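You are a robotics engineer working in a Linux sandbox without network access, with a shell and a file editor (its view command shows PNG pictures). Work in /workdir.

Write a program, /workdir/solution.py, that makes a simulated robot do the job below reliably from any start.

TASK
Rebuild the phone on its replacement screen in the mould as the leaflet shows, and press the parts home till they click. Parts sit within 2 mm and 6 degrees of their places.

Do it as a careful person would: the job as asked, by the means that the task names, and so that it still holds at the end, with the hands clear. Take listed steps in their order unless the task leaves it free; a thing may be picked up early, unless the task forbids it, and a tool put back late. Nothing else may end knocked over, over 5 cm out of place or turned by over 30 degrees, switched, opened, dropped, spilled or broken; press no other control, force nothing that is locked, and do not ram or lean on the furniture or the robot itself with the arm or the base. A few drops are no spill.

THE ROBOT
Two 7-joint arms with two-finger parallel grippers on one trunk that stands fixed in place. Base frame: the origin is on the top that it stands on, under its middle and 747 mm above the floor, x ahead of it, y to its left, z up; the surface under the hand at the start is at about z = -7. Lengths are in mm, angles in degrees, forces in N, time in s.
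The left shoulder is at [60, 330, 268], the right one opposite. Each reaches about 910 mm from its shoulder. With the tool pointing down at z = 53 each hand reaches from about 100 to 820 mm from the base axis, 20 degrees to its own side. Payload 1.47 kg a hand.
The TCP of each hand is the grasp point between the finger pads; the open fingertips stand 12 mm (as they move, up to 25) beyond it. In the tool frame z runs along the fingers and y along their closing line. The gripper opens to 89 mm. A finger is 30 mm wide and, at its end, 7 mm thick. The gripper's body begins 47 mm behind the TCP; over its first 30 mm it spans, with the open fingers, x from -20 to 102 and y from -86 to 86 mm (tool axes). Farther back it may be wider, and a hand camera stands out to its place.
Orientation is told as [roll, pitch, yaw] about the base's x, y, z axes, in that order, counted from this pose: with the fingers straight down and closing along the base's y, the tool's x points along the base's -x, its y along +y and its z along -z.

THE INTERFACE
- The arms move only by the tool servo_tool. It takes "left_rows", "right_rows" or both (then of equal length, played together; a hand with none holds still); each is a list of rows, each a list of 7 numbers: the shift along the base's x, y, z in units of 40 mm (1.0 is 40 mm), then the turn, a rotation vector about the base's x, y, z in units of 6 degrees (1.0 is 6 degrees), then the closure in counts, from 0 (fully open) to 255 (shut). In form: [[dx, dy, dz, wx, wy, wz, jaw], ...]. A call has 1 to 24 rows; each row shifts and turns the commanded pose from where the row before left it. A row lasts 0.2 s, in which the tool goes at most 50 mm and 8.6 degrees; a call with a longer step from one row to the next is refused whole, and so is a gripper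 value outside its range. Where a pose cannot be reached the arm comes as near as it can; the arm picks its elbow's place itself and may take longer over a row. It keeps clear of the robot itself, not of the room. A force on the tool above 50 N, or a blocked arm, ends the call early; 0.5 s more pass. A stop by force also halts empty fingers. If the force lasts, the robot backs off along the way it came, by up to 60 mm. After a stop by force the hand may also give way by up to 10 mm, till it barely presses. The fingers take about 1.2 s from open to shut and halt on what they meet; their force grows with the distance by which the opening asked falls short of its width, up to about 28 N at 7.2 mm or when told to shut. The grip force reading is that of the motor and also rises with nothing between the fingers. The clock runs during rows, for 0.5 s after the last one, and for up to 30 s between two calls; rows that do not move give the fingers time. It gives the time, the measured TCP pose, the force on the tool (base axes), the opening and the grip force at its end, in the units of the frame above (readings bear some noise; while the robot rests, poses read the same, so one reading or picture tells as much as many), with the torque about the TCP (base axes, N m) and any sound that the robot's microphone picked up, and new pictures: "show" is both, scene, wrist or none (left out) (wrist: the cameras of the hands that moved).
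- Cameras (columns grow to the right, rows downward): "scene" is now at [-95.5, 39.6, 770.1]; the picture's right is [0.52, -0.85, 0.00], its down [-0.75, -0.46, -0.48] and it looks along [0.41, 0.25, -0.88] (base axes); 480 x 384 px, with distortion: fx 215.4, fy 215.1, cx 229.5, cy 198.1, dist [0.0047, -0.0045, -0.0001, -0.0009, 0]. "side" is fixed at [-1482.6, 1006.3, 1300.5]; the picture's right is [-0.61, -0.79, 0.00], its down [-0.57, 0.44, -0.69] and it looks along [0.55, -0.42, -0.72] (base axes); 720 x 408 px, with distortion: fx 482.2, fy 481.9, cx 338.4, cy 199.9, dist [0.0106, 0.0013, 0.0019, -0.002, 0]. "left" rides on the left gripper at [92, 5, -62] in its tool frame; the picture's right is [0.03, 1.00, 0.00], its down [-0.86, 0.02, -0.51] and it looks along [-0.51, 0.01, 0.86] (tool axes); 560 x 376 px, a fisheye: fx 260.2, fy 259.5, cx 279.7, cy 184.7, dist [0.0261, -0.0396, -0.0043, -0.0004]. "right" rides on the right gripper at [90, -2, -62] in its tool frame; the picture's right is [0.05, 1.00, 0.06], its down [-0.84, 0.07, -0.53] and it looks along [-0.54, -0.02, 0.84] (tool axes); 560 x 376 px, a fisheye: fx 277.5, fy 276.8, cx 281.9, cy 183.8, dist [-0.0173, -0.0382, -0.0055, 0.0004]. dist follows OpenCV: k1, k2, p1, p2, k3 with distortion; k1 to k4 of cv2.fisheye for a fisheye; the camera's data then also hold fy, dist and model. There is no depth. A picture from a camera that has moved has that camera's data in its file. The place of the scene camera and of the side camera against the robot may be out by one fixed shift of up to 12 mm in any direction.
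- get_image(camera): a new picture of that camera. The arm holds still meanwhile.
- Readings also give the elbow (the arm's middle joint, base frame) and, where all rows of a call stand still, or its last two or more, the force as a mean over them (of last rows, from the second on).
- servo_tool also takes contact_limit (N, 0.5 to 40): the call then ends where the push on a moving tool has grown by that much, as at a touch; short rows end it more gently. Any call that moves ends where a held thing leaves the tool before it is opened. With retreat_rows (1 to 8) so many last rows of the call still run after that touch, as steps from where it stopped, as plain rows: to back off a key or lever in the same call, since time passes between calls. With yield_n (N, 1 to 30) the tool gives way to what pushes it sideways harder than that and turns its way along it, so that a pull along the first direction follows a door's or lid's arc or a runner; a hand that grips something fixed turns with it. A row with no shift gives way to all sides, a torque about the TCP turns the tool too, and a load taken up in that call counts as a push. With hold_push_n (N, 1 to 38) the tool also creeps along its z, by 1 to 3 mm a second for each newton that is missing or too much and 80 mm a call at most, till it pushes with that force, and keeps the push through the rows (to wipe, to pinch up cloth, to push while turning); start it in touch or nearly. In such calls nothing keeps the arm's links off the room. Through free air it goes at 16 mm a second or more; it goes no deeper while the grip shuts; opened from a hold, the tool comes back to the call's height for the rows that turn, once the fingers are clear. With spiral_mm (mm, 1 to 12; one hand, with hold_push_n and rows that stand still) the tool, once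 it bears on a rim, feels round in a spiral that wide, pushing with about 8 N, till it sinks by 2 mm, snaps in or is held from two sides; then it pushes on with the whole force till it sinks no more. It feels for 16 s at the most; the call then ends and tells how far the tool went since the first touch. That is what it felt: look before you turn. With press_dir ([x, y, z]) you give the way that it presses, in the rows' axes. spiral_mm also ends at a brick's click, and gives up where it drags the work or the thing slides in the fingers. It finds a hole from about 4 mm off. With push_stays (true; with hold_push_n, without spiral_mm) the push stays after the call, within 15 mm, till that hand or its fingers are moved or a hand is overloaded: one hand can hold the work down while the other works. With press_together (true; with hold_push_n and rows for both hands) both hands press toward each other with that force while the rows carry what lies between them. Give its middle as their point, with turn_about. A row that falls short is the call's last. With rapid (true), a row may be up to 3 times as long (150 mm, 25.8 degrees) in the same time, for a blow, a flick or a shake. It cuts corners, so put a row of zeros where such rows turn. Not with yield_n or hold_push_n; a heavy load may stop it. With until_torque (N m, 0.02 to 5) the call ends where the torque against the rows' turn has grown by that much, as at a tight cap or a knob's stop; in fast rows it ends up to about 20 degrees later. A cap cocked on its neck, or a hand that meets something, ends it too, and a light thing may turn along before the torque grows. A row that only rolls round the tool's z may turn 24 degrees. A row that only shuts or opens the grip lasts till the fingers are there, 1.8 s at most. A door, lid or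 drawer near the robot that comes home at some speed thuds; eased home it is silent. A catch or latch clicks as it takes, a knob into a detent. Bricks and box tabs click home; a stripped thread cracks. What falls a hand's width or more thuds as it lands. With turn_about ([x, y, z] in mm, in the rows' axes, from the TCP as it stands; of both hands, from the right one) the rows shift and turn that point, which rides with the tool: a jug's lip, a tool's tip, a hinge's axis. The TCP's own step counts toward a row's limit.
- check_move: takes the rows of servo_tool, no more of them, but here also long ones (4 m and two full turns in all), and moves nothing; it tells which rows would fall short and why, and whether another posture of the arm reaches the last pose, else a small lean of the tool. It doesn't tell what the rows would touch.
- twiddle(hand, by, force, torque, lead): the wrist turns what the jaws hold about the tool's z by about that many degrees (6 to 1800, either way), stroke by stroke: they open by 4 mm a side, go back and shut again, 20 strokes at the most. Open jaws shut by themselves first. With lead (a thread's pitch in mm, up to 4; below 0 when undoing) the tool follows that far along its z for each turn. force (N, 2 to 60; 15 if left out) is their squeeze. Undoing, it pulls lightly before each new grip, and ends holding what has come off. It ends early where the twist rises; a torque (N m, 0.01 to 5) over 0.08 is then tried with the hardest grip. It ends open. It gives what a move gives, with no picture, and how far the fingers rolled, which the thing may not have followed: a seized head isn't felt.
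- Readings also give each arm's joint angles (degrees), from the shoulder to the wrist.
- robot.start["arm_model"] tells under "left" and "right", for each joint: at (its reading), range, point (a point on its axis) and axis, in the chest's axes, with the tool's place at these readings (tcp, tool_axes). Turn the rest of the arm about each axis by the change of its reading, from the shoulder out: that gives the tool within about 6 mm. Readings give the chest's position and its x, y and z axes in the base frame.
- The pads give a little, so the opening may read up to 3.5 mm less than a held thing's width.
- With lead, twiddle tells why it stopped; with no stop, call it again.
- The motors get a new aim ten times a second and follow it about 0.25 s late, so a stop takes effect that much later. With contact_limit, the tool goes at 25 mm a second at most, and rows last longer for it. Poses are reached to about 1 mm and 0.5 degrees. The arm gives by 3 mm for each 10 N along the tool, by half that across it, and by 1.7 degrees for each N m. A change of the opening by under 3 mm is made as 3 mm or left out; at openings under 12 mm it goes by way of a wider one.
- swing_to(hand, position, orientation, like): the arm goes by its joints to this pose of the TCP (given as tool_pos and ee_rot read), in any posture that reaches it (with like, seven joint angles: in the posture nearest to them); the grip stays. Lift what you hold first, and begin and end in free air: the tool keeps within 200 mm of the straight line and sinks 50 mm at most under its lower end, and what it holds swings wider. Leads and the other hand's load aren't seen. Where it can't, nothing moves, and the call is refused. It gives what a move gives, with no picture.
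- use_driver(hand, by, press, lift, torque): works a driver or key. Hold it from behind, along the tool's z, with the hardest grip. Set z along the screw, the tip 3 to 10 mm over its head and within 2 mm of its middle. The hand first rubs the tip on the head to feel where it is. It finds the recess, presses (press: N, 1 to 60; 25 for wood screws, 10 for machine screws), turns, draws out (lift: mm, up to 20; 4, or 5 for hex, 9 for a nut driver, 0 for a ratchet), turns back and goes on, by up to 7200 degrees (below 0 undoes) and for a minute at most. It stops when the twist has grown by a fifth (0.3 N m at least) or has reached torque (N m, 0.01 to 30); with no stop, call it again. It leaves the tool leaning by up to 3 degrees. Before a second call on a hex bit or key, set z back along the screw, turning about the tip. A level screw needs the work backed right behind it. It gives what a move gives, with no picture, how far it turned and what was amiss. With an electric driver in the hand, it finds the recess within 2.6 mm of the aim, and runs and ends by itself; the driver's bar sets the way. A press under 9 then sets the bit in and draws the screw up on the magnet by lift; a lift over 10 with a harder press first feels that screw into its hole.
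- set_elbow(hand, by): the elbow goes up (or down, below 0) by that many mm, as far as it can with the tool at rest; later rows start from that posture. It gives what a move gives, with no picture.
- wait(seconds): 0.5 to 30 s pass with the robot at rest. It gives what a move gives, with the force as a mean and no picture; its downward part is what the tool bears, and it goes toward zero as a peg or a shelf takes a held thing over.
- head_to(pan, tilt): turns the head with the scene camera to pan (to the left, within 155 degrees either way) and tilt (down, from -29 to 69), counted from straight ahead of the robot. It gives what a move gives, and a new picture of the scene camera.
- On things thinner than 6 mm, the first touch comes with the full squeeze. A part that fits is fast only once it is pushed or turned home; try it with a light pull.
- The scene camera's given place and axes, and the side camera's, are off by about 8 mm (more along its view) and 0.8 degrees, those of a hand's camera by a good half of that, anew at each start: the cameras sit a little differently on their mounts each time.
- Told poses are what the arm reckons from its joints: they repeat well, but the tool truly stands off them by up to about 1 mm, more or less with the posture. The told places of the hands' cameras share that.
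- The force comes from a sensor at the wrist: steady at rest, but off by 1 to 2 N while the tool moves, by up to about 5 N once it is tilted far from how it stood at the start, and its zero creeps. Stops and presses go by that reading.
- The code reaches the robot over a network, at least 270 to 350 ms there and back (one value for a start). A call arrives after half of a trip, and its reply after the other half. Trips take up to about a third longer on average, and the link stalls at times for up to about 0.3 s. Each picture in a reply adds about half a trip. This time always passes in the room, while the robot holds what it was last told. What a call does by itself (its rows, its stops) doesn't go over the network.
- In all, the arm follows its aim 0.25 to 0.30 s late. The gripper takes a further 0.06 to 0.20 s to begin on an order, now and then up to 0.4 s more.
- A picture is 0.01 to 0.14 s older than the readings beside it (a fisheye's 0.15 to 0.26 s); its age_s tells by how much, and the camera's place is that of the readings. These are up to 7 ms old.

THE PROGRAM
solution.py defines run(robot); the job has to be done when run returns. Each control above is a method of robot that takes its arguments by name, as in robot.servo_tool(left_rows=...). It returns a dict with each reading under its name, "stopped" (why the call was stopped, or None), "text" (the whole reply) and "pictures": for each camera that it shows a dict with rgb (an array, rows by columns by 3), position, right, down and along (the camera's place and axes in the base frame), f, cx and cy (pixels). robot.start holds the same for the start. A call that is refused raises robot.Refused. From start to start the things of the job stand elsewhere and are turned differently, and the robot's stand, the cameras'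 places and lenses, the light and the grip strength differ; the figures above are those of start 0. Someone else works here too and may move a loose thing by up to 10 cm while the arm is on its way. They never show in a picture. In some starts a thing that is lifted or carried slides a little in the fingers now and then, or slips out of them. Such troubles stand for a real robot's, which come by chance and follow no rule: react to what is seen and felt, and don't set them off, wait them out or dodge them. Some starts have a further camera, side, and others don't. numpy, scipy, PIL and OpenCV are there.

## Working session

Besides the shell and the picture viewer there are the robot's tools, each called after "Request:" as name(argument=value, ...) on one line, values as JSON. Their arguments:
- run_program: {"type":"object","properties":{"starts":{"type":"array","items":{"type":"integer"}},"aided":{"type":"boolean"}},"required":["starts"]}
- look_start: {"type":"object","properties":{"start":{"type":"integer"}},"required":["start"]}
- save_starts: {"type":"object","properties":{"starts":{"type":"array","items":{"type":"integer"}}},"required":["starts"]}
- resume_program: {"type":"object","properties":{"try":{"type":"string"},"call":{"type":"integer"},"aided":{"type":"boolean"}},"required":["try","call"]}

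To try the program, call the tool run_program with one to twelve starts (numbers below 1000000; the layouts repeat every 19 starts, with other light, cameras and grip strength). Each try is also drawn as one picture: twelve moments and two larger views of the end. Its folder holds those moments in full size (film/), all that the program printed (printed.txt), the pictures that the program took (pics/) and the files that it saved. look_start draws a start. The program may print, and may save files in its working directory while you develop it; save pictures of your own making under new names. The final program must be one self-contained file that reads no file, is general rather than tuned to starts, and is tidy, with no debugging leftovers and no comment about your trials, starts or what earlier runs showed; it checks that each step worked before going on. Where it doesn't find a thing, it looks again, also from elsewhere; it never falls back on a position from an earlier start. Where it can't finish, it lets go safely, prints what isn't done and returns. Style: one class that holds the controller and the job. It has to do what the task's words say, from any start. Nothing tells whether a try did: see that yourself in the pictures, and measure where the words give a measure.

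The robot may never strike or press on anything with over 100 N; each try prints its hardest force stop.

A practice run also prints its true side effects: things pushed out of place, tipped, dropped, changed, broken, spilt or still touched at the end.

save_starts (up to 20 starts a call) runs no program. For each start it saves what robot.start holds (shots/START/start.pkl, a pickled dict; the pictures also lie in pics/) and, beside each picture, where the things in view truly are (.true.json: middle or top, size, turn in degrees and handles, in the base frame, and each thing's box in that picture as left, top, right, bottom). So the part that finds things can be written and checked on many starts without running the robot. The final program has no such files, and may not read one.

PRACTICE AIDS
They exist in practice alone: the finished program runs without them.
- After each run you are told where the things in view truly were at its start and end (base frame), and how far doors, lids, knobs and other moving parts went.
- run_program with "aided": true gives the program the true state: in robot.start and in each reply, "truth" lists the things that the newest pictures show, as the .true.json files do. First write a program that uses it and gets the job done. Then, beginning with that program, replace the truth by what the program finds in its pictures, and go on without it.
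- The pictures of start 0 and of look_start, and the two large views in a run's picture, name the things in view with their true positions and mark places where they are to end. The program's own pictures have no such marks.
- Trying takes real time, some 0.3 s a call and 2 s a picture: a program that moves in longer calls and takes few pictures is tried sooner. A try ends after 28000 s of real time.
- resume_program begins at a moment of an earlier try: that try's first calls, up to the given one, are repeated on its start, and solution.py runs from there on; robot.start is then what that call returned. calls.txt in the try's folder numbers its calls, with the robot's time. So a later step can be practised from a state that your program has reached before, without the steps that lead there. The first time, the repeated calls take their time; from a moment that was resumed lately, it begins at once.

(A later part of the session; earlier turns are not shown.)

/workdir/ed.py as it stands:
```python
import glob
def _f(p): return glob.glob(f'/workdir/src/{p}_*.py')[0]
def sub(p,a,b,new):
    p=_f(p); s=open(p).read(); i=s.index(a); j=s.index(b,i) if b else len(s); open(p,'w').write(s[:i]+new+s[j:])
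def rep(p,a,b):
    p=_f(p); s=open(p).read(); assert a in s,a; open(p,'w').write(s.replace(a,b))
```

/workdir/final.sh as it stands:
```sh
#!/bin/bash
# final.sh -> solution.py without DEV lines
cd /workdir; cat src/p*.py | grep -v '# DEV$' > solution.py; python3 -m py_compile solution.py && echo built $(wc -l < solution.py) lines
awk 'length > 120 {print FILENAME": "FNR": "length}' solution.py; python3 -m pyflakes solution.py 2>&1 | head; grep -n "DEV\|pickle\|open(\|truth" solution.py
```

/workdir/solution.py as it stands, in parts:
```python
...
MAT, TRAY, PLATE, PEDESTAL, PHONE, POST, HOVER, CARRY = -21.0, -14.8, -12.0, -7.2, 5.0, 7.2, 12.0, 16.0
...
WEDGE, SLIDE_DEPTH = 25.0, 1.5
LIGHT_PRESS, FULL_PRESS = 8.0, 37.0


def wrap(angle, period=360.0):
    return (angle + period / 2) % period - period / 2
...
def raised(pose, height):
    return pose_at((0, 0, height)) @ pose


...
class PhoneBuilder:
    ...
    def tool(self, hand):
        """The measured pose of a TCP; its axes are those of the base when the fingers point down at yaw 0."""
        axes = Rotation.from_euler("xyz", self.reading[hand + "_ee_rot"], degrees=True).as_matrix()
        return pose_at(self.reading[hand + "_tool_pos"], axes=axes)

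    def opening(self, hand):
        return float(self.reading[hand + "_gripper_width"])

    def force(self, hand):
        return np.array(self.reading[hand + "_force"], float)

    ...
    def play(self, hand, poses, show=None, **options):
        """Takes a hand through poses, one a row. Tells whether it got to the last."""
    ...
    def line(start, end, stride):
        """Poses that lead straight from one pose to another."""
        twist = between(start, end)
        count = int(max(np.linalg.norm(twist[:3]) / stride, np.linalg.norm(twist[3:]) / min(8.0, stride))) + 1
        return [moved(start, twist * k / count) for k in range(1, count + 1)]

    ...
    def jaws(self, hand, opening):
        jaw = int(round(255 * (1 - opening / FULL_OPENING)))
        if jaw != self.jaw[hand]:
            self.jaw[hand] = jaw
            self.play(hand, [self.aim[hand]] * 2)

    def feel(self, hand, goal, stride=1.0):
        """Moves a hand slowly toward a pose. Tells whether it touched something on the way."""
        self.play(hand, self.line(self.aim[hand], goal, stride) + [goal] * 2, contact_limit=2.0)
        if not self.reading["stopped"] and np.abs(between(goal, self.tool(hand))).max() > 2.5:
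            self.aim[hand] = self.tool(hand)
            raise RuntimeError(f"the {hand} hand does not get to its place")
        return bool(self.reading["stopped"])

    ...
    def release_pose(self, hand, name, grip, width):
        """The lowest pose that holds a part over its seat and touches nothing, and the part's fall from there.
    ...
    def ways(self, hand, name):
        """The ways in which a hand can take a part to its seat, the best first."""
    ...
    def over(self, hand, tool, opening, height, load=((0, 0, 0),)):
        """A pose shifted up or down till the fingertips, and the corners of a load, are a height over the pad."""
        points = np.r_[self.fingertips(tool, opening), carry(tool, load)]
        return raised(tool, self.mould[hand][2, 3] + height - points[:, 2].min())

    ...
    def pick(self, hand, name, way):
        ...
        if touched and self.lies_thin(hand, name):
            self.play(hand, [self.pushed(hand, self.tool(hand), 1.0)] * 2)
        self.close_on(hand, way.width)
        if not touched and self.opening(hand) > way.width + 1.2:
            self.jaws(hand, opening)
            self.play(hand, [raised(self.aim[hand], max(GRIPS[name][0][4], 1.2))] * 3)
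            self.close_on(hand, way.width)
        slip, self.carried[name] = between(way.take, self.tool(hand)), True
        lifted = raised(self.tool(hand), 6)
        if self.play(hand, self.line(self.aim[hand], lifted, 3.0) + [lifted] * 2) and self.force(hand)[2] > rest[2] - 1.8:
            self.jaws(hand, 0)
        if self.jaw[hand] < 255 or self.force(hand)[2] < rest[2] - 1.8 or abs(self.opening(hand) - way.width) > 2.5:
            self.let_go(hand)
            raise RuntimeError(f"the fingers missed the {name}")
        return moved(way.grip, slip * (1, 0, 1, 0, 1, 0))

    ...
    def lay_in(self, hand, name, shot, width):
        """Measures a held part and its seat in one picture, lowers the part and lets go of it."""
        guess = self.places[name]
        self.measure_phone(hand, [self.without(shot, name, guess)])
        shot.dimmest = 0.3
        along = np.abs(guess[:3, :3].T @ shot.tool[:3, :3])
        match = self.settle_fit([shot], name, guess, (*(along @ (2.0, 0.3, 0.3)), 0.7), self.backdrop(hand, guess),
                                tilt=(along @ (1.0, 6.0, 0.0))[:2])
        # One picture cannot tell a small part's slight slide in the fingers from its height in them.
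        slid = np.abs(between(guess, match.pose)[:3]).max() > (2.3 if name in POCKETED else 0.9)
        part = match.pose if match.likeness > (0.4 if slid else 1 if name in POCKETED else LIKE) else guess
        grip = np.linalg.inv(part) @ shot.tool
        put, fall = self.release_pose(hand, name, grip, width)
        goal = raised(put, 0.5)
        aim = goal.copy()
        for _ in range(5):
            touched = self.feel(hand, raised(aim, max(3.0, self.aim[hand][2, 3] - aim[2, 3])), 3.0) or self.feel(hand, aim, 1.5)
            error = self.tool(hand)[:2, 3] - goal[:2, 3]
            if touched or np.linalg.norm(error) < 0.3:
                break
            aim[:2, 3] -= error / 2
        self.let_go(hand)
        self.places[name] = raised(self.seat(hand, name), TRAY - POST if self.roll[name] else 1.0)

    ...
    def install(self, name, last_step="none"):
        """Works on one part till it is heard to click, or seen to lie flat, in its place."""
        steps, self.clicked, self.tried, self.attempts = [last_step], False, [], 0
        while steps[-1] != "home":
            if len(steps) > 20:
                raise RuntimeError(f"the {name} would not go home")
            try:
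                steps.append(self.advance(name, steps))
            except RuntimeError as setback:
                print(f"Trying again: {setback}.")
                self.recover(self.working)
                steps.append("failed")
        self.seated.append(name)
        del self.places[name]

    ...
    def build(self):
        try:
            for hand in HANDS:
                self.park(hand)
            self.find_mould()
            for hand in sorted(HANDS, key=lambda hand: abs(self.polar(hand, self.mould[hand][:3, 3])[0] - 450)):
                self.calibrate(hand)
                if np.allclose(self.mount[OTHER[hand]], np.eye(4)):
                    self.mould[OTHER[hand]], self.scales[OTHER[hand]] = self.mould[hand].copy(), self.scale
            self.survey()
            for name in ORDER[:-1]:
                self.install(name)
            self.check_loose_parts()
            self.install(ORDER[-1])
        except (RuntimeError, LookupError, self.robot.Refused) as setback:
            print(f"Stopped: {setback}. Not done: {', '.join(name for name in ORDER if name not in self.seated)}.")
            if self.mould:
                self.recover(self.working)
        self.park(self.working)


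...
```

```bash
cd /workdir && sed -n 1,34p src/p3_vision.py; sed -n 74,87p src/p3_vision.py; sed -n 118,340p src/p3_vision.py
```

```text
    # ---- Cameras ----

    def make_shot(self, camera, picture, tool=None, opening=0.0):
        """A picture with all that is needed to measure in it."""
        axes = np.array([picture["right"], picture["down"], picture["along"]], float).T
        told = pose_at(picture["position"], axes=Rotation.from_matrix(axes).as_matrix())
        shot = SimpleNamespace(camera=camera, lens=picture, told=told, tool=tool, opening=opening, dimmest=0.6,
                               rgb=np.asarray(picture["rgb"], np.float32) / self.gain[camera], blurred={})
        shot.clear = self.clear_pixels(shot)
        return shot

    def eye(self, shot):
        return shot.told @ self.mount[shot.camera]

    def project(self, shot, points):
        """The pixels at which points of the base frame show."""
        eye, lens = self.eye(shot), shot.lens
        x, y, z = np.moveaxis((points - eye[:3, 3]) @ eye[:3, :3], -1, 0)
        k = lens["dist"]
        if lens["model"] == "fisheye":
            r = np.hypot(x, y) + 1e-9
            angle = np.arctan2(r, z)
            a2 = np.minimum(angle, 1.2) ** 2
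            gain = angle * (1 + a2 * (k[0] + a2 * (k[1] + a2 * (k[2] + a2 * k[3])))) / r
            u, v = gain * x, gain * y
        else:
            x, y = x / np.maximum(z, 1.0), y / np.maximum(z, 1.0)
            r2 = np.minimum(x * x + y * y, 4.0)
            gain = 1 + r2 * (k[0] + r2 * (k[1] + r2 * k[4]))
            u = gain * x + 2 * k[2] * x * y + k[3] * (r2 + 2 * x * x)
            v = gain * y + 2 * k[3] * x * y + k[2] * (r2 + 2 * y * y)
        return np.stack([lens["f"] * u + lens["cx"], lens["fy"] * v + lens["cy"]], -1)

        pixels = self.project(shot, points).astype(np.float32)
        colours = cv2.remap(shot.blurred[coarse], pixels, None, cv2.INTER_LINEAR, borderMode=cv2.BORDER_REPLICATE)
        return colours, cv2.remap(shot.clear, pixels, None, cv2.INTER_NEAREST).astype(np.float32)

    # ---- Drawn models ----

    def model(self, *names):
        """The convex slabs that draw one thing as it lies, or several as they sit together in the mould."""
        roll = self.roll[names[0]]
        if (names, roll) not in self.models:
            self.models[names, roll] = self.new_model(names, roll)
        return self.models[names, roll]

    @staticmethod

    @staticmethod
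    def paint(canvas, model, pixels, toward=(0, 0, 1), first=1):
        """Draws the numbers of a model's paints, given the pixels of its corners and the way toward the eye."""
        pixels = np.rint(np.clip(pixels, -4000, 8000) * 16).astype(np.int32)
        order = -1 if model.front @ toward < 0 else 1
        for slab in model.slabs[::order]:
            corners = pixels[slab.span][::order].copy()
            if slab.thick:
                cv2.fillConvexPoly(canvas, cv2.convexHull(corners), first + 2 * slab.paint + 1, cv2.LINE_8, 4)
            if slab.capped or order < 0:
                cv2.fillConvexPoly(canvas, corners[:len(corners) // 2], first + 2 * slab.paint, cv2.LINE_8, 4)

    def blocks_beside(self, mould, point):
        """The corners of each block of the mould that rises beside a low point, and may hide it."""
        point = carry(np.linalg.inv(mould), point) / self.scale
        for low, high in self.model("mould").boxes if point[2] < -3 else ():
            if high[2] > max(low[2] + 1, point[2] + 3) and np.any(point[:2] != point[:2].clip(low[:2], high[:2])):
                yield carry(mould, np.array(list(product(*zip((*low[:2], point[2]), high)))) * self.scale)

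    def compare(self, shot, model, pose, coarse=1, backdrop=None):
        """Draws a model where the picture should show it, and tells how it would have to move to match.

        Gives the normal equations of a shift, a turn and a growth (in percent) of the model, and its
        likeness to the picture. A backdrop is a further (model, pose) that lies under it and stays put.
        """
        eye, coarse = self.eye(shot)[:3, 3], max(coarse, model.finest)
        along = unit(pose[:3, 3] - eye)
        right = unit(pose[:3, 0] - along * (along @ pose[:3, 0]))
        axes = np.array([right, np.cross(along, right), along]).T
        focal, fine = shot.lens["f"] / coarse, 4

        def flatten(points):
            local = (points - eye) @ axes
            return focal * local[..., :2] / np.maximum(local[..., 2:], 20.0)

        corners = flatten(carry(pose, model.corners * self.scale))
        origin = np.floor(np.maximum(corners.min(0), -1.2 * focal)) - 8
        width, height = (np.minimum(corners.max(0), 1.2 * focal) + 9 - origin).astype(int)
        columns, rows = np.meshgrid(np.arange(width) + origin[0], np.arange(height) + origin[1])
        rays = np.dstack([columns, rows, np.full_like(rows, focal)]) @ axes.T
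        seen, clear = self.sample(shot, eye + rays, coarse)

        canvas = np.zeros((height * fine, width * fine), np.uint8)
        colours = model.colours
        if backdrop:
            behind = flatten(carry(backdrop[1], backdrop[0].corners * self.scale))
            self.paint(canvas, backdrop[0], (behind - origin + 0.5) * fine - 0.5, first=1 + len(colours))
            colours = np.r_[colours, backdrop[0].colours]
            for block in self.blocks_beside(backdrop[1], carry(pose, (0, 0, model.face))):
                cv2.fillConvexPoly(clear, cv2.convexHull(np.rint(flatten(block) - origin).astype(np.int32)), 0)
        self.paint(canvas, model, (corners - origin + 0.5) * fine - 0.5, -along @ pose[:3, :3])
        seen, colours = matte(seen, model.glare), matte(colours, model.glare)
        used = np.flatnonzero(np.bincount(canvas[::2, ::2].ravel())[1:])
        shares = np.dstack([blur(cv2.resize(cv2.compare(canvas, int(k) + 1, cv2.CMP_EQ), (width, height),
                                            interpolation=cv2.INTER_AREA).astype(np.float32) / 255, 0.95)
                            for k in used])
        mine = used < len(model.colours)
        own = shares[..., mine].sum(-1)
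        weight = clear * (own > 0.03)
        result = SimpleNamespace(normal=np.zeros((7, 7)), pull=np.zeros(7), likeness=0.0, gain=np.ones(3),
                                 off_colour=1.0, visible=float((own * clear).sum() / (own.sum() + 1e-6)))
        if (own * clear).sum() < 12:
            return result

        bare = np.clip(1 - shares.sum(-1), 0, 1)
        outside = clear * (bare > 0.97) + np.float32(1e-5)
        room, square = (blur(image * outside[..., None], 2.0) / blur(outside, 2.0)[..., None]
                        for image in (seen, seen ** 2))
        clutter = np.abs(square - room ** 2).mean(-1) * blur(bare, 2.0)
        room *= bare[..., None]
        table = (shares * clear[..., None]).reshape(-1, len(used))
        moments, sums = table.T @ table, table.T @ (seen - room).reshape(-1, 3)
        nominal = colours[used]
        result.gain = (nominal * sums).sum(0) / (nominal * (moments @ nominal)).sum(0)
        nominal = nominal * np.clip(result.gain.mean(), shot.dimmest, 1.6)
        fitted = np.linalg.solve(moments + 3 * np.eye(len(used)), sums + 3 * nominal).astype(np.float32)
        drawn = shares @ fitted + room
        light = blur((seen * drawn).sum(-1) * clear + 1, 6.0) / blur((drawn * drawn).sum(-1) * clear + 1, 6.0)
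        drawn *= light[..., None]

        def detail(image):
            smooth = blur(image * clear[..., None], 3.5) / (blur(clear, 3.5)[..., None] + 1e-4)
            return (image - smooth)[weight > 0]

        ground = (seen * (clear * (1 - own))[..., None]).sum((0, 1)) / ((clear * (1 - own)).sum() + 1e-3)
        alone = shares[..., mine] @ nominal[mine] + (1 - own)[..., None] * ground
        real, expected, pattern = (detail(tones(blur(image, 0.7), model.vivid))
                                   for image in (seen, shares @ nominal + room, alone))
        found = pattern + real - expected
        result.likeness = float(agreement((found * pattern).sum(), (found ** 2).sum(), (pattern ** 2).sum()))
        means = [np.average(tones(image, model.vivid), (0, 1), own ** 2 * clear)
                 for image in (seen, shares @ nominal + room)]
        result.off_colour = float(off_colour(*means, model.vivid))
        result.tint = (means[0] - means[1]) / (1, model.vivid, model.vivid)  # DEV
        result.seen, result.drawn, result.clear, result.fitted = seen, drawn, clear, (used, fitted, np.diag(moments))  # DEV

        drawn, seen = contrasts(drawn, 1.0), contrasts(seen, 1.0)
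        error = detail(drawn - seen)
        slopes = np.stack([detail(cv2.Sobel(drawn, -1, dx, 1 - dx, ksize=1) / 2) for dx in (1, 0)], -1)
        strength = (slopes ** 2).sum((1, 2))
        misfit = (error ** 2).sum(-1)
        noise = float((misfit * strength).sum() / (strength.sum() + 1e-6)) + 2.0
        result.cost = float(np.sqrt(misfit + 100).sum() - 10 * len(misfit))  # DEV
        result.error = (seen - drawn, flatten, origin, eye, axes, focal)  # DEV
        keep = strength > 0.15 * strength.mean()
        trust = 1 / (noise + 0.7 * misfit + 8 * clutter[weight > 0])[keep] / 20

        inverse = np.linalg.inv(pose)
        start, ways = carry(inverse, eye), rays[weight > 0][keep] @ pose[:3, :3]
        points = start + ways * ((model.face * self.scale - start[2]) / np.minimum(ways[:, 2], -1.0))[:, None]
        motions = [np.broadcast_to(axis, points.shape) for axis in np.eye(3)]
        motions += [np.cross(np.radians(axis), points) for axis in np.eye(3)] + [points / 100]
        here = flatten(carry(pose, points))
        flow = np.stack([(flatten(carry(pose, points + 0.01 * motion)) - here) * 100 for motion in motions], -1)
        jacobian = (slopes[keep] @ flow).reshape(-1, 7)
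        weighted = jacobian * np.repeat(trust, 3)[:, None]
        result.normal, result.pull = weighted.T @ jacobian, weighted.T @ error[keep].ravel()
        return result

    def fit(self, shots, model, guess, spread, levels=(3, 2, 1), backdrop=None, calibrate=False, resize=False,
            start=None):
        """The pose near a guess at which a model best matches some pictures.

        spread tells how far the guess may be off, along and about the model's axes. With calibrate the
        place of the camera on its hand is fitted as well, with resize the size of the phone.
        """
        pose, camera = (guess if start is None else start).copy(), shots[0].camera
        spreads = np.r_[spread, 3.0 if resize else 1e-4, MOUNT_SPREAD if calibrate else np.full(6, 1e-4)]
        wobble = np.diag(np.square(ARM_WOBBLE)) * (len(shots) > 1)
        for coarse in levels:
            for _ in range(8):
                normal = np.diag(spreads ** -2.0)
                offsets = np.r_[between(guess, pose), 100 * (self.scale - 1) * resize,
                                between(np.eye(4), self.mount[camera]) * calibrate]
                pull = -normal @ offsets
                matches = [self.compare(shot, model, pose, coarse, backdrop) for shot in shots]
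                for shot, match in zip(shots, matches):
                    seen_from = np.linalg.inv(self.eye(shot)) @ pose
                    link = np.eye(7, 13)
                    for k, nudge in enumerate(np.eye(6) * 0.01):
                        link[:6, 7 + k] = 100 * between(seen_from, moved(np.eye(4), -nudge) @ seen_from)
                    softened = np.linalg.inv(np.eye(7) + match.normal @ wobble)
                    normal += link.T @ softened @ match.normal @ link
                    pull += link.T @ softened @ match.pull
                step = np.linalg.solve(normal, pull)
                pose = moved(pose, step[:6])
                if resize:
                    self.scales[camera] *= 1 + step[6] / 100
                if calibrate:
                    self.mount[camera] = moved(self.mount[camera], step[7:])
                if np.abs(step).max() < 0.04 * coarse ** 2:
                    break
        visible = np.array([match.visible for match in matches])
        likeness = float(visible @ [match.likeness for match in matches] / (visible.sum() + 1e-6))
        credit = likeness * np.sqrt(visible.max()) - min(match.off_colour for match in matches)
        return SimpleNamespace(pose=pose, likeness=likeness, visible=float(visible.max()), credit=credit,
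                               matches=matches, doubt=np.sqrt(np.diag(np.linalg.inv(normal))[:6]),  # DEV
                               gain=np.median([match.gain for match in matches], axis=0), roll=model.roll)

    def search(self, shot, name, centre, radius, count=3, earlier=None):
        """Level poses, within a radius of a centre, at which a picture looks most like a thing.

        Places that have changed since an earlier picture get a bonus.
        """
        model = self.model(name)
        corners = model.corners[:, :2] * self.scale
        length = np.ptp(corners, axis=0).max()
        pixel = np.linalg.norm(self.eye(shot)[:3, 3] - centre) / shot.lens["f"]
        cell = max(length / 44, 0.8 * pixel, 0.7)
        half = np.ceil(np.abs(corners).max(0) / cell + (0 if name == "mould" else 2)).astype(int)
        canvas = np.zeros(4 * (2 * half[::-1] + 1), np.uint8)
        self.paint(canvas, model, (corners / cell + half + 0.5) * 4 - 0.5)

        reach = int(radius / cell)
        size = reach + int(np.hypot(*half)) + 1
        across = np.arange(-size, size + 1) * cell
        grid = np.dstack([*np.meshgrid(across, across), np.full((len(across),) * 2, model.face)]) + centre
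        seen, clear = self.sample(shot, grid, max(1, int(cell / pixel)))
        if not clear.any():
            return []
        then, known = self.sample(earlier or shot, grid, max(1, int(cell / pixel)))
        news = changes(seen, then) * clear * known
        colourfulness = np.ptp(seen[clear > 0], axis=-1)
        mat = np.median(seen[clear > 0][colourfulness >= np.percentile(colourfulness, 80)], axis=0)
        grounds = [COLOURS["rest"], mat, COLOURS["steel"]][:3 if length < 55 else 2]
        filling = (blur(seen * clear[..., None], 5.0) + 1e-4 * mat) / (blur(clear, 5.0)[..., None] + 1e-4)
        seen = tones(matte(np.where(clear[..., None] > 0, blur(seen, 0.6), filling), model.glare), model.vivid)
        palettes = [matte(np.r_[[ground], model.colours].astype(np.float32), model.glare) for ground in grounds]
        stamps = [tones(blur(cv2.resize(palette[canvas], tuple(2 * half + 1), interpolation=cv2.INTER_AREA),
                             float(np.hypot(0.6, pixel / cell))), model.vivid) for palette in palettes]
        rows, columns = np.indices((2 * reach + 1,) * 2) - reach
        beyond = np.hypot(rows, columns) > reach
        window, peaks = tuple(2 * half + 1), []
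        for yaw in np.arange(0, model.symmetry, np.clip(300 * cell / length, 7.5, 22.5)):
            axes = turn([0, 0, yaw])[:2, :2]
            warp = np.c_[axes, size - axes @ (reach + half)]
            view, fresh = (cv2.warpAffine(image, warp, tuple(2 * (reach + half) + 1), borderMode=cv2.BORDER_REPLICATE,
                                          flags=cv2.INTER_LINEAR | cv2.WARP_INVERSE_MAP) for image in (seen, news))
            mean, square, fresh = (cv2.blur(image, window)[half[1]:-half[1], half[0]:-half[0]]
                                   for image in (view, view ** 2, fresh))
            bonus = 0.3 * np.minimum(fresh / (0.08 if length < 20 else 0.3), 1)
            energy = np.abs(square - mean ** 2).sum(-1) * np.prod(window)
            for stamp in stamps:
                penalty = off_colour(mean, stamp.mean((0, 1)), model.vivid)
                stamp = stamp - stamp.mean((0, 1))
                score = agreement(cv2.matchTemplate(view, stamp, cv2.TM_CCORR), energy, float((stamp ** 2).sum()))
                score += bonus - penalty
                score[beyond] = 0
                top = (score == cv2.dilate(score, np.ones((9, 9)))) & (score > 0.3)
                for value, extra, column, row in sorted(zip(score[top], bonus[top], columns[top], rows[top]))[-count:]:
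                    pose = pose_at(centre + np.r_[axes @ (column, row) * cell, 0], yaw)
                    peaks.append(SimpleNamespace(pose=pose, score=float(value), bonus=float(extra)))
        found = []
        for peak in sorted(peaks, key=lambda peak: -peak.score):
            if len(found) < count and all(apart(peak.pose[:3, 3], other.pose[:3, 3]) > length / 3 for other in found):
                found.append(peak)
        return found
```

```bash
cd /workdir; for n in 1078 1466 1508; do sed -n ${n}p solution.py; done; grep -n "def recover" -A 8 src/p6_job.py
```

```text
        """A pose found from above, and its reverse for a part on its side, which looks the same both ways from there."""
        if self.play(hand, self.line(self.aim[hand], lifted, 3.0) + [lifted] * 2) and self.force(hand)[2] > rest[2] - 1.8:
            touched = self.feel(hand, raised(aim, max(3.0, self.aim[hand][2, 3] - aim[2, 3])), 3.0) or self.feel(hand, aim, 1.5)
410:    def recover(self, hand):
411-        """Sets down whatever a hand still holds, and lifts the hand clear."""
412-        if self.jaw[hand] == 255 and self.opening(hand) > 3:
413-            if self.force(hand)[2] < 4:
414-                self.feel(hand, self.over(hand, self.aim[hand], self.opening(hand), MAT), 2.0)
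415-            self.let_go(hand)
416-        self.lift_clear(hand)
417-
418-    # ---- The job ----
```

```bash
cd /workdir && python3 - <<'E'
from ed import *
rep('p5','''"""A pose found from above, and its reverse for a part on its side, which looks the same both ways from there."""''','''"""A pose found from above, and its reverse for a part on its side, which looks the same both ways."""''')
rep('p6','''        lifted = raised(self.tool(hand), 6)
        if self.play(hand, self.line(self.aim[hand], lifted, 3.0) + [lifted] * 2) and self.force(hand)[2] > rest[2] - 1.8:
            self.jaws(hand, 0)
''','''        lifted, snagged = raised(self.tool(hand), 6), rest[2] - 1.8
        if self.play(hand, self.line(self.aim[hand], lifted, 3.0) + [lifted] * 2) and self.force(hand)[2] > snagged:
            self.jaws(hand, 0)
''')
rep('p6','''self.force(hand)[2] < rest[2] - 1.8 or''','''self.force(hand)[2] < snagged or''')
rep('p6','''            touched = self.feel(hand, raised(aim, max(3.0, self.aim[hand][2, 3] - aim[2, 3])), 3.0) or self.feel(hand, aim, 1.5)
''','''            above = raised(aim, max(3.0, self.aim[hand][2, 3] - aim[2, 3]))
            touched = self.feel(hand, above, 3.0) or self.feel(hand, aim, 1.5)
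''')
rep('p6','''            if self.force(hand)[2] < 4:
                self.feel(hand, self.over(hand, self.aim[hand], self.opening(hand), MAT), 2.0)
''','''            if self.force(hand)[2] < 4:
                ground = self.over(hand, self.aim[hand], self.opening(hand), MAT)
                self.play(hand, self.line(self.aim[hand], ground, 2.0), contact_limit=2.0)
''')
rep('p6','''            except RuntimeError as setback:
                print(f"Trying''','''            except SETBACKS as setback:
                print(f"Trying''')
rep('p6','''except (RuntimeError, LookupError, self.robot.Refused) as setback:''','''except (*SETBACKS, LookupError, self.robot.Refused) as setback:''')
rep('p1b','''LIGHT_PRESS, FULL_PRESS = 8.0, 37.0
''','''LIGHT_PRESS, FULL_PRESS = 8.0, 37.0
# What a move that fails, or a fit that goes astray, may raise.
SETBACKS = (RuntimeError, ValueError, cv2.error)
''')
E
./final.sh && python3 - <<'E'
import ast,builtins,re
s=open('/workdir/solution.py').read(); t=ast.parse(s)
# unused names, methods and locals
names=[n.id for n in ast.walk(t) if isinstance(n,ast.Name) and isinstance(n.ctx,ast.Load)]
attrs=[n.attr for n in ast.walk(t) if isinstance(n,ast.Attribute) and isinstance(n.ctx,ast.Load)]
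for n in t.body:
    if isinstance(n,ast.Assign):
        for m in ast.walk(n.targets[0]):
            if isinstance(m,ast.Name) and m.id not in names: print('unused const',m.id)
for f in ast.walk(t):
    if isinstance(f,ast.FunctionDef):
        if f.name not in names+attrs+['run','__init__']: print('unused def',f.name)
        st={n.id for n in ast.walk(f) if isinstance(n,ast.Name) and isinstance(n.ctx,ast.Store)}|{a.arg for a in f.args.args}
        ld={n.id for n in ast.walk(f) if isinstance(n,ast.Name) and isinstance(n.ctx,ast.Load)}
        if st-ld-{'_','self'}: print(f.name,'unused',st-ld-{'_','self'})
stored={n.attr for n in ast.walk(t) if isinstance(n,ast.Attribute) and isinstance(n.ctx,ast.Store)}|{k.arg for c in ast.walk(t) if isinstance(c,ast.Call) and getattr(c.func,'id','')=='SimpleNamespace' for k in c.keywords}
print('stored never read',stored-set(attrs))
selfattrs={n.attr for n in ast.walk(t) if isinstance(n,ast.Attribute) and getattr(n.value,'id','')=='self'}
print('undefined',selfattrs-stored-{f.name for f in ast.walk(t) if isinstance(f,ast.FunctionDef)})
print([l for l in s.split('\n') if 'print(' in l])
E
tail -30 solution.py
```

```text
built 1700 lines
python3.13: No module named pyflakes
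    def check_loose_parts(self):
        """Sees that the small parts without a clip still lie in their pockets."""
        for name in sorted(set(UNCLIPPED) & set(POCKETED)):
            self.seated.remove(name)
            self.places[name] = self.seat(self.working, name)
            self.install(name, "pressed")

    def build(self):
        try:
            for hand in HANDS:
                self.park(hand)
            self.find_mould()
            for hand in sorted(HANDS, key=lambda hand: abs(self.polar(hand, self.mould[hand][:3, 3])[0] - 450)):
                self.calibrate(hand)
                if np.allclose(self.mount[OTHER[hand]], np.eye(4)):
                    self.mould[OTHER[hand]], self.scales[OTHER[hand]] = self.mould[hand].copy(), self.scale
            self.survey()
            for name in ORDER[:-1]:
                self.install(name)
            self.check_loose_parts()
            self.install(ORDER[-1])
        except (*SETBACKS, LookupError, self.robot.Refused) as setback:
            print(f"Stopped: {setback}. Not done: {', '.join(name for name in ORDER if name not in self.seated)}.")
            if self.mould:
                self.recover(self.working)
        self.park(self.working)


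def run(robot):
    PhoneBuilder(robot).build()
```

```bash
cd /workdir && sed -i 's/; python3 -m pyflakes solution.py 2>&1 | head; grep -n "DEV\\|pickle\\|open(\\|truth" solution.py/; grep -n "DEV\\|pickle\\|open(\\|truth" solution.py; python3 lint.py/' final.sh && cat > lint.py <<'E'
import ast
s=open('/workdir/solution.py').read(); t=ast.parse(s)
names=[n.id for n in ast.walk(t) if isinstance(n,ast.Name) and isinstance(n.ctx,ast.Load)]
attrs=[n.attr for n in ast.walk(t) if isinstance(n,ast.Attribute) and isinstance(n.ctx,ast.Load)]
for n in t.body:
    if isinstance(n,ast.Assign):
        for m in ast.walk(n.targets[0]):
            if isinstance(m,ast.Name) and m.id not in names: print('unused const',m.id)
for f in ast.walk(t):
    if isinstance(f,ast.FunctionDef):
        if f.name not in names+attrs+['run','__init__']: print('unused def',f.name)
        st={n.id for n in ast.walk(f) if isinstance(n,ast.Name) and isinstance(n.ctx,ast.Store)}|{a.arg for a in f.args.args}
        ld={n.id for n in ast.walk(f) if isinstance(n,ast.Name) and isinstance(n.ctx,ast.Load)}
        if st-ld-{'_','self'}: print(f.name,'unused',st-ld-{'_','self'})
stored={n.attr for n in ast.walk(t) if isinstance(n,ast.Attribute) and isinstance(n.ctx,ast.Store)}|{k.arg for c in ast.walk(t) if isinstance(c,ast.Call) and getattr(c.func,'id','')=='SimpleNamespace' for k in c.keywords}
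print('stored never read',stored-set(attrs))
selfattrs={n.attr for n in ast.walk(t) if isinstance(n,ast.Attribute) and getattr(n.value,'id','')=='self'}
print('undefined',selfattrs-stored-{f.name for f in ast.walk(t) if isinstance(f,ast.FunctionDef)})
print(len([l for l in s.split('\n') if 'print(' in l]),'prints')
E
./final.sh; cat fin.py; ls runs/046_start117; python3 -c "print([(n,n%19) for n in range(1000,1020)])"
```

```text
built 1700 lines
lay_in unused {'fall'}
stored never read {None}
undefined set()
2 prints
# last true pose of each part against its seat (frame truth as origin)
from dev import *
for pat in sys.argv[1:]:
  for d in sorted(glob.glob(f'/workdir/runs/{pat}*')):
    R=pickle.load(open(d+'/records.pkl','rb')); T={}
    for r in R:
        for t in r['truth'] or []: T[t['name']]=t
    M=R[-1]['mould']; k=R[-1]['scale']; f=T.get('middle frame'); o=[]
    if not f: continue
    for n,tn in NAMES.items():
        if tn in T:
            t=T[tn]; p=S.carry(np.linalg.inv(M),t['centre'])-np.array(S.SEATS[n])*k; y=S.wrap(t['yaw']-f['yaw'],S.SYMMETRY.get(n,360))
            o.append('%s%s(%.0f,%.0f,%.0f,%.0f%s)'%('!' if np.hypot(*p[:2])>2.5 or abs(y)>5 or t['tilt']>3 else '',n[:4],p[0],p[1],t['foot_top_z'][0]-M[2,3]-S.SEATS[n][2]*k,y,',t%d'%t['tilt'] if t['tilt'] else ''))
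    print(d.split('/')[-1],' '.join(o).replace('-0','0'))
calls.txt
film
film.png
log.txt
pics
printed.txt
records.pkl
solution.py
[(1000, 12), (1001, 13), (1002, 14), (1003, 15), (1004, 16), (1005, 17), (1006, 18), (1007, 0), (1008, 1), (1009, 2), (1010, 3), (1011, 4), (1012, 5), (1013, 6), (1014, 7), (1015, 8), (1016, 9), (1017, 10), (1018, 11), (1019, 12)]
```

```bash
cd /workdir && python3 - <<'E'
from ed import *
rep('p6','''        put, fall = self.release_pose(hand, name, grip, width)
        goal = raised(put, 0.5)
''','''        fall = self.release_pose(hand, name, grip, width)[1]  # DEV
        goal = raised(self.release_pose(hand, name, grip, width)[0], 0.5)
''')
E
./final.sh; cut -c1-400 runs/046_start117/printed.txt | head -30; cp solution.py final_a.py
```

```text
built 1699 lines
stored never read {None}
undefined set()
2 prints
END 1516.0 11
```

Request:
run_program(starts=[1000,1001,1002,1003,1004,1005,1006,1007,1008,1009])

```text
start 1000: the program ran to its end; ended at 1760 s after 612 calls; force stops 0; side effects: none; picture: runs/049_start1000/film.png
truly, at the start (base frame, mm): replacement screen middle [222.0, 268.0, 10.0], turned -164.0 degrees; small earpiece middle [203.0, -302.0, 11.0], turned 72.0 degrees; coin motor middle [272.0, -401.0, 11.0], turned 65.0 degrees; middle frame middle [221.0, 176.0, 10.0], turned -4.0 degrees; green main board middle [300.0, -304.0, 10.0], turned -104.0 degrees; square camera middle [183.0, -359.0, 12.0], turned 91.0 degrees; blue socket board middle [242.0, -182.0, 10.0], turned -110.0 degrees; black loudspeaker middle [221.0, -238.0, 11.0], turned 62.0 degrees; flat battery middle [322.0, -219.0, 11.0], turned 95.0 degrees; steel shield middle [280.0, -348.0, 10.0], turned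 -117.0 degrees; blue rear cover middle [219.0, 371.0, 7.0], turned 6.0 degrees; leaflet middle [572.0, -26.0, 117.0], turned -94.0 degrees; component rest middle [257.0, -283.0, 2.0], turned -107.0 degrees; shell rest middle [223.0, 272.0, 1.0], turned -88.0 degrees
truly, at the end (base frame, mm): replacement screen middle [264.0, 39.0, 17.0], turned -88.0 degrees; middle frame middle [264.0, 39.0, 20.0], turned -89.0 degrees; green main board middle [265.0, -2.0, 21.0], turned -88.0 degrees; blue socket board middle [268.0, 87.0, 21.0], turned -88.0 degrees; black loudspeaker middle [268.0, 87.0, 23.0], turned -88.0 degrees; flat battery middle [263.0, 46.0, 22.0], turned -88.0 degrees; steel shield middle [264.0, 4.0, 23.0], turned -88.0 degrees; blue rear cover middle [264.0, 39.0, 24.0], turned -88.0 degrees

start 1001: the program ran to its end; ended at 2034 s after 644 calls; force stops 0; side effects: none; picture: runs/049_start1001/film.png
truly, at the start (base frame, mm): replacement screen middle [257.0, 383.0, 6.0], turned -7.0 degrees; small earpiece middle [219.0, -52.0, 8.0], turned -85.0 degrees; coin motor middle [224.0, -108.0, 8.0], turned -71.0 degrees; middle frame middle [234.0, 484.0, 7.0], turned 17.0 degrees; green main board middle [298.0, -17.0, 8.0], turned -85.0 degrees; square camera middle [305.0, -113.0, 9.0], turned -63.0 degrees; blue socket board middle [210.0, 68.0, 8.0], turned -67.0 degrees; black loudspeaker middle [211.0, 10.0, 8.0], turned -74.0 degrees; flat battery middle [292.0, 70.0, 9.0], turned -90.0 degrees; steel shield middle [303.0, -67.0, 8.0], turned 86.0 degrees; blue rear cover middle [207.0, 578.0, 4.0], turned -164.0 degrees; leaflet middle [470.0, 100.0, 118.0], turned -86.0 degrees; component rest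 middle [257.0, -15.0, -1.0], turned -85.0 degrees; shell rest middle [234.0, 479.0, -2.0], turned -76.0 degrees
truly, at the end (base frame, mm): replacement screen middle [186.0, 232.0, 14.0], turned -93.0 degrees; middle frame middle [186.0, 232.0, 17.0], turned -93.0 degrees; green main board middle [185.0, 191.0, 18.0], turned -92.0 degrees; blue socket board middle [195.0, 279.0, 18.0], turned -90.0 degrees; black loudspeaker middle [195.0, 279.0, 20.0], turned -93.0 degrees; flat battery middle [187.0, 239.0, 19.0], turned -92.0 degrees; steel shield middle [185.0, 198.0, 20.0], turned -93.0 degrees; blue rear cover middle [186.0, 232.0, 21.0], turned -92.0 degrees
Trying again: the main board did not get to the mould.

start 1002: the program ran to its end; ended at 1402 s after 506 calls; force stops 1, the hardest at 50 N; side effects: none; picture: runs/049_start1002/film.png
truly, at the start (base frame, mm): replacement screen middle [343.0, 178.0, 10.0], turned 26.0 degrees; small earpiece middle [238.0, -388.0, 9.0], turned -103.0 degrees; coin motor middle [237.0, -453.0, 9.0], turned 105.0 degrees; middle frame middle [281.0, 247.0, 11.0], turned 36.0 degrees; green main board middle [334.0, -359.0, 9.0], turned -68.0 degrees; square camera middle [328.0, -469.0, 10.0], turned 101.0 degrees; blue socket board middle [242.0, -248.0, 9.0], turned 101.0 degrees; black loudspeaker middle [241.0, -321.0, 9.0], turned -80.0 degrees; flat battery middle [337.0, -262.0, 10.0], turned 102.0 degrees; steel shield middle [328.0, -412.0, 9.0], turned 67.0 degrees; blue rear cover middle [229.0, 319.0, 8.0], turned 35.0 degrees; leaflet middle [522.0, -125.0, 119.0], turned -84.0 degrees; shell rest middle [283.0, 250.0, 1.0], turned -49.0 degrees; battery carton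 middle [580.0, 405.0, 93.0], turned -35.0 degrees
truly, at the end (base frame, mm): replacement screen middle [315.0, -65.0, 16.0], turned -85.0 degrees; middle frame middle [315.0, -65.0, 19.0], turned -85.0 degrees; green main board middle [318.0, -104.0, 19.0], turned -85.0 degrees; square camera middle [335.0, -113.0, 21.0], turned -84.0 degrees; blue socket board middle [316.0, -18.0, 19.0], turned -81.0 degrees; black loudspeaker middle [316.0, -18.0, 22.0], turned -84.0 degrees; flat battery middle [314.0, -58.0, 20.0], turned -85.0 degrees; steel shield middle [318.0, -98.0, 22.0], turned -85.0 degrees; blue rear cover middle [315.0, -65.0, 23.0], turned -85.0 degrees

start 1003: the program ran to its end; ended at 1349 s after 480 calls; force stops 0; side effects: none; picture: runs/049_start1003/film.png
truly, at the start (base frame, mm): replacement screen middle [290.0, 285.0, 14.0], turned 16.0 degrees; small earpiece middle [244.0, -319.0, 13.0], turned -108.0 degrees; coin motor middle [219.0, -379.0, 13.0], turned -127.0 degrees; middle frame middle [286.0, 202.0, 14.0], turned 21.0 degrees; green main board middle [331.0, -328.0, 12.0], turned -131.0 degrees; square camera middle [293.0, -426.0, 14.0], turned 64.0 degrees; blue socket board middle [269.0, -256.0, 12.0], turned 51.0 degrees; black loudspeaker middle [297.0, -186.0, 13.0], turned -119.0 degrees; flat battery middle [372.0, -234.0, 13.0], turned 68.0 degrees; steel shield middle [312.0, -369.0, 12.0], turned -109.0 degrees; blue rear cover middle [293.0, 380.0, 12.0], turned -1.0 degrees; leaflet middle [595.0, 0.0, 132.0], turned -82.0 degrees; component rest middle [297.0, -301.0, 4.0], turned -113.0 degrees; shell rest middle [290.0, 289.0, 5.0], turned -90.0 degrees; battery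 carton middle [633.0, 399.0, 92.0], turned -136.0 degrees; battery carton middle [640.0, 406.0, 54.0], turned -142.0 degrees
truly, at the end (base frame, mm): replacement screen middle [314.0, 6.0, 19.0], turned -90.0 degrees; middle frame middle [314.0, 6.0, 22.0], turned -91.0 degrees; green main board middle [314.0, -34.0, 23.0], turned -90.0 degrees; blue socket board middle [321.0, 53.0, 23.0], turned -91.0 degrees; black loudspeaker middle [321.0, 53.0, 25.0], turned -90.0 degrees; flat battery middle [314.0, 13.0, 24.0], turned -90.0 degrees; steel shield middle [314.0, -27.0, 25.0], turned -91.0 degrees; blue rear cover middle [314.0, 6.0, 26.0], turned -90.0 degrees

start 1004: the program ran to its end; ended at 1551 s after 553 calls; force stops 0; side effects: none; picture: runs/049_start1004/film.png
truly, at the start (base frame, mm): replacement screen middle [332.0, 250.0, 12.0], turned 169.0 degrees; small earpiece middle [211.0, -315.0, 12.0], turned -87.0 degrees; coin motor middle [215.0, -379.0, 12.0], turned 98.0 degrees; middle frame middle [358.0, 334.0, 13.0], turned -28.0 degrees; green main board middle [298.0, -279.0, 11.0], turned -77.0 degrees; square camera middle [306.0, -386.0, 12.0], turned -66.0 degrees; blue socket board middle [205.0, -174.0, 11.0], turned 110.0 degrees; black loudspeaker middle [211.0, -250.0, 11.0], turned 80.0 degrees; flat battery middle [295.0, -180.0, 12.0], turned -64.0 degrees; steel shield middle [299.0, -337.0, 11.0], turned 88.0 degrees; blue rear cover middle [391.0, 419.0, 10.0], turned 169.0 degrees; leaflet middle [562.0, -62.0, 135.0], turned -97.0 degrees; component rest middle [253.0, -276.0, 3.0], turned -87.0 degrees; shell rest middle [360.0, 332.0, 3.0], turned -109.0 degrees
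truly, at the end (base frame, mm): replacement screen middle [300.0, 21.0, 18.0], turned -88.0 degrees; middle frame middle [300.0, 21.0, 21.0], turned -88.0 degrees; green main board middle [301.0, -19.0, 22.0], turned -88.0 degrees; black loudspeaker middle [304.0, 68.0, 24.0], turned -87.0 degrees; flat battery middle [300.0, 28.0, 23.0], turned -87.0 degrees; steel shield middle [301.0, -13.0, 24.0], turned -88.0 degrees; blue rear cover middle [300.0, 21.0, 25.0], turned -87.0 degrees
Trying again: the fingers missed the camera.

start 1005: the program ran to its end; ended at 1873 s after 672 calls; force stops 0; side effects: none; picture: runs/049_start1005/film.png
truly, at the start (base frame, mm): replacement screen middle [289.0, 452.0, 11.0], turned -171.0 degrees; small earpiece middle [257.0, -69.0, 13.0], turned 84.0 degrees; coin motor middle [338.0, -149.0, 13.0], turned -90.0 degrees; middle frame middle [306.0, 540.0, 12.0], turned 2.0 degrees; green main board middle [344.0, -46.0, 12.0], turned -96.0 degrees; square camera middle [254.0, -131.0, 14.0], turned 98.0 degrees; blue socket board middle [258.0, 66.0, 12.0], turned -76.0 degrees; black loudspeaker middle [255.0, 0.0, 13.0], turned -125.0 degrees; flat battery middle [339.0, 49.0, 14.0], turned 102.0 degrees; steel shield middle [339.0, -97.0, 12.0], turned 75.0 degrees; blue rear cover middle [319.0, 628.0, 9.0], turned 174.0 degrees; leaflet middle [548.0, 152.0, 123.0], turned -84.0 degrees; component rest middle [299.0, -35.0, 3.0], turned -92.0 degrees; shell rest middle [304.0, 540.0, 3.0], turned -101.0 degrees
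truly, at the end (base frame, mm): replacement screen middle [267.0, 268.0, 19.0], turned -90.0 degrees; middle frame middle [267.0, 268.0, 22.0], turned -90.0 degrees; green main board middle [267.0, 227.0, 23.0], turned -91.0 degrees; blue socket board middle [273.0, 316.0, 23.0], turned -90.0 degrees; black loudspeaker middle [273.0, 316.0, 25.0], turned -90.0 degrees; flat battery middle [267.0, 275.0, 24.0], turned -90.0 degrees; steel shield middle [267.0, 233.0, 25.0], turned -90.0 degrees; blue rear cover middle [267.0, 268.0, 26.0], turned -90.0 degrees
Trying again: something is in the way of the motor.
Trying again: something is in the way of the motor.
Trying again: something is in the way of the motor.
Trying again: something is in the way of the motor.
Trying again: the fingers missed the earpiece.
Trying again: the fingers missed the earpiece.

start 1006: the program ran to its end; ended at 1370 s after 502 calls; force stops 0; side effects: none; picture: runs/049_start1006/film.png
truly, at the start (base frame, mm): replacement screen middle [210.0, -246.0, 16.0], turned -161.0 degrees; small earpiece middle [268.0, 327.0, 16.0], turned 99.0 degrees; coin motor middle [259.0, 387.0, 16.0], turned 89.0 degrees; middle frame middle [200.0, -142.0, 16.0], turned 0.0 degrees; green main board middle [179.0, 289.0, 16.0], turned 100.0 degrees; blue socket board middle [278.0, 258.0, 16.0], turned -99.0 degrees; black loudspeaker middle [288.0, 194.0, 16.0], turned -73.0 degrees; flat battery middle [193.0, 198.0, 17.0], turned 96.0 degrees; steel shield middle [172.0, 329.0, 16.0], turned -72.0 degrees; blue rear cover middle [230.0, -348.0, 13.0], turned 4.0 degrees; battery carton middle [578.0, 453.0, 95.0], turned -53.0 degrees; battery carton middle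 [573.0, 461.0, 56.0], turned -59.0 degrees; leaflet middle [538.0, -45.0, 123.0], turned -94.0 degrees; battery carton middle [578.0, 453.0, 18.0], turned -52.0 degrees; shell rest middle [215.0, -245.0, 7.0], turned 98.0 degrees; component rest middle [228.0, 285.0, 7.0], turned 99.0 degrees
truly, at the end (base frame, mm): replacement screen middle [281.0, 13.0, 22.0], turned -86.0 degrees; small earpiece middle [284.0, -39.0, 26.0], turned -84.0 degrees; coin motor middle [257.0, 59.0, 26.0], turned 64.0 degrees; middle frame middle [281.0, 13.0, 25.0], turned -86.0 degrees; green main board middle [284.0, -28.0, 26.0], turned -86.0 degrees; square camera middle [301.0, -37.0, 27.0], turned 5.0 degrees; blue socket board middle [283.0, 61.0, 26.0], turned -86.0 degrees; black loudspeaker middle [283.0, 61.0, 28.0], turned -87.0 degrees; flat battery middle [280.0, 20.0, 27.0], turned -86.0 degrees; steel shield middle [283.0, -21.0, 28.0], turned -87.0 degrees; blue rear cover middle [281.0, 13.0, 29.0], turned -86.0 degrees

start 1007: the program ran to its end; ended at 1454 s after 497 calls; force stops 1, the hardest at 50 N; side effects: none; picture: runs/049_start1007/film.png
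truly, at the start (base frame, mm): replacement screen middle [263.0, 535.0, 10.0], turned 166.0 degrees; small earpiece middle [193.0, -14.0, 10.0], turned 91.0 degrees; coin motor middle [295.0, -57.0, 10.0], turned 88.0 degrees; middle frame middle [247.0, 445.0, 10.0], turned 145.0 degrees; green main board middle [267.0, 38.0, 10.0], turned -52.0 degrees; square camera middle [214.0, -66.0, 11.0], turned -93.0 degrees; blue socket board middle [174.0, 45.0, 10.0], turned 126.0 degrees; black loudspeaker middle [159.0, 108.0, 10.0], turned 101.0 degrees; flat battery middle [241.0, 114.0, 11.0], turned -73.0 degrees; steel shield middle [283.0, -13.0, 9.0], turned -84.0 degrees; blue rear cover middle [280.0, 618.0, 7.0], turned -17.0 degrees; leaflet middle [536.0, 251.0, 117.0], turned -73.0 degrees; component rest middle [225.0, 30.0, 1.0], turned -73.0 degrees; shell rest middle [262.0, 531.0, 1.0], turned -102.0 degrees
truly, at the end (base frame, mm): replacement screen middle [294.0, 284.0, 15.0], turned -91.0 degrees; middle frame middle [294.0, 284.0, 18.0], turned -91.0 degrees; green main board middle [294.0, 244.0, 19.0], turned -89.0 degrees; blue socket board middle [300.0, 331.0, 19.0], turned -88.0 degrees; black loudspeaker middle [300.0, 331.0, 21.0], turned -90.0 degrees; flat battery middle [294.0, 291.0, 21.0], turned -91.0 degrees; steel shield middle [294.0, 251.0, 21.0], turned -90.0 degrees; blue rear cover middle [294.0, 284.0, 22.0], turned -91.0 degrees; leaflet middle [536.0, 251.0, 117.0], turned -73.0 degrees

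start 1008: the program ran to its end; ended at 1566 s after 549 calls; force stops 0; side effects: none; picture: runs/049_start1008/film.png
truly, at the start (base frame, mm): replacement screen middle [155.0, 113.0, 8.0], turned 47.0 degrees; small earpiece middle [358.0, -386.0, 7.0], turned -53.0 degrees; coin motor middle [387.0, -444.0, 8.0], turned -78.0 degrees; middle frame middle [197.0, 28.0, 9.0], turned 29.0 degrees; green main board middle [426.0, -315.0, 7.0], turned -48.0 degrees; square camera middle [475.0, -417.0, 8.0], turned -57.0 degrees; blue socket board middle [297.0, -265.0, 7.0], turned -62.0 degrees; black loudspeaker middle [327.0, -322.0, 7.0], turned 113.0 degrees; flat battery middle [385.0, -226.0, 8.0], turned 135.0 degrees; steel shield middle [448.0, -370.0, 7.0], turned 107.0 degrees; blue rear cover middle [102.0, 182.0, 6.0], turned -153.0 degrees; leaflet middle [519.0, -27.0, 117.0], turned -49.0 degrees; component rest middle [381.0, -332.0, -1.0], turned -63.0 degrees; shell rest middle [150.0, 109.0, -1.0], turned -58.0 degrees
truly, at the end (base frame, mm): replacement screen middle [259.0, -86.0, 13.0], turned -50.0 degrees; middle frame middle [259.0, -86.0, 16.0], turned -50.0 degrees; green main board middle [284.0, -116.0, 17.0], turned -49.0 degrees; blue socket board middle [233.0, -47.0, 17.0], turned -52.0 degrees; black loudspeaker middle [233.0, -47.0, 20.0], turned -50.0 degrees; flat battery middle [254.0, -81.0, 18.0], turned -49.0 degrees; steel shield middle [280.0, -112.0, 19.0], turned -50.0 degrees; blue rear cover middle [259.0, -86.0, 20.0], turned -50.0 degrees

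start 1009: the program ran to its end; ended at 1405 s after 490 calls; force stops 0; side effects: none; picture: runs/049_start1009/film.png
truly, at the start (base frame, mm): replacement screen middle [301.0, -339.0, 12.0], turned -173.0 degrees; small earpiece middle [330.0, 107.0, 13.0], turned 45.0 degrees; coin motor middle [325.0, 224.0, 13.0], turned 41.0 degrees; middle frame middle [308.0, -434.0, 12.0], turned -173.0 degrees; green main board middle [247.0, 149.0, 12.0], turned 36.0 degrees; square camera middle [380.0, 153.0, 14.0], turned -117.0 degrees; blue socket board middle [280.0, 60.0, 12.0], turned 19.0 degrees; black loudspeaker middle [229.0, 6.0, 13.0], turned 71.0 degrees; flat battery middle [170.0, 77.0, 14.0], turned 47.0 degrees; steel shield middle [284.0, 188.0, 12.0], turned 33.0 degrees; blue rear cover middle [317.0, -525.0, 9.0], turned -176.0 degrees; battery carton middle [583.0, 223.0, 90.0], turned -98.0 degrees; leaflet middle [599.0, -155.0, 123.0], turned -90.0 degrees; battery carton middle [584.0, 232.0, 52.0], turned -104.0 degrees; battery carton middle [583.0, 223.0, 15.0], turned -97.0 degrees; shell rest middle [307.0, -429.0, 3.0], turned 95.0 degrees
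truly, at the end (base frame, mm): replacement screen middle [277.0, -143.0, 18.0], turned -89.0 degrees; small earpiece middle [277.0, -193.0, 23.0], turned -90.0 degrees; coin motor middle [256.0, -97.0, 22.0], turned -61.0 degrees; middle frame middle [277.0, -143.0, 21.0], turned -89.0 degrees; green main board middle [277.0, -183.0, 22.0], turned -89.0 degrees; square camera middle [294.0, -193.0, 23.0], turned 180.0 degrees; blue socket board middle [282.0, -96.0, 22.0], turned -87.0 degrees; black loudspeaker middle [282.0, -96.0, 25.0], turned -89.0 degrees; flat battery middle [277.0, -136.0, 23.0], turned -89.0 degrees; steel shield middle [277.0, -177.0, 24.0], turned -89.0 degrees; blue rear cover middle [277.0, -143.0, 25.0], turned -89.0 degrees
```

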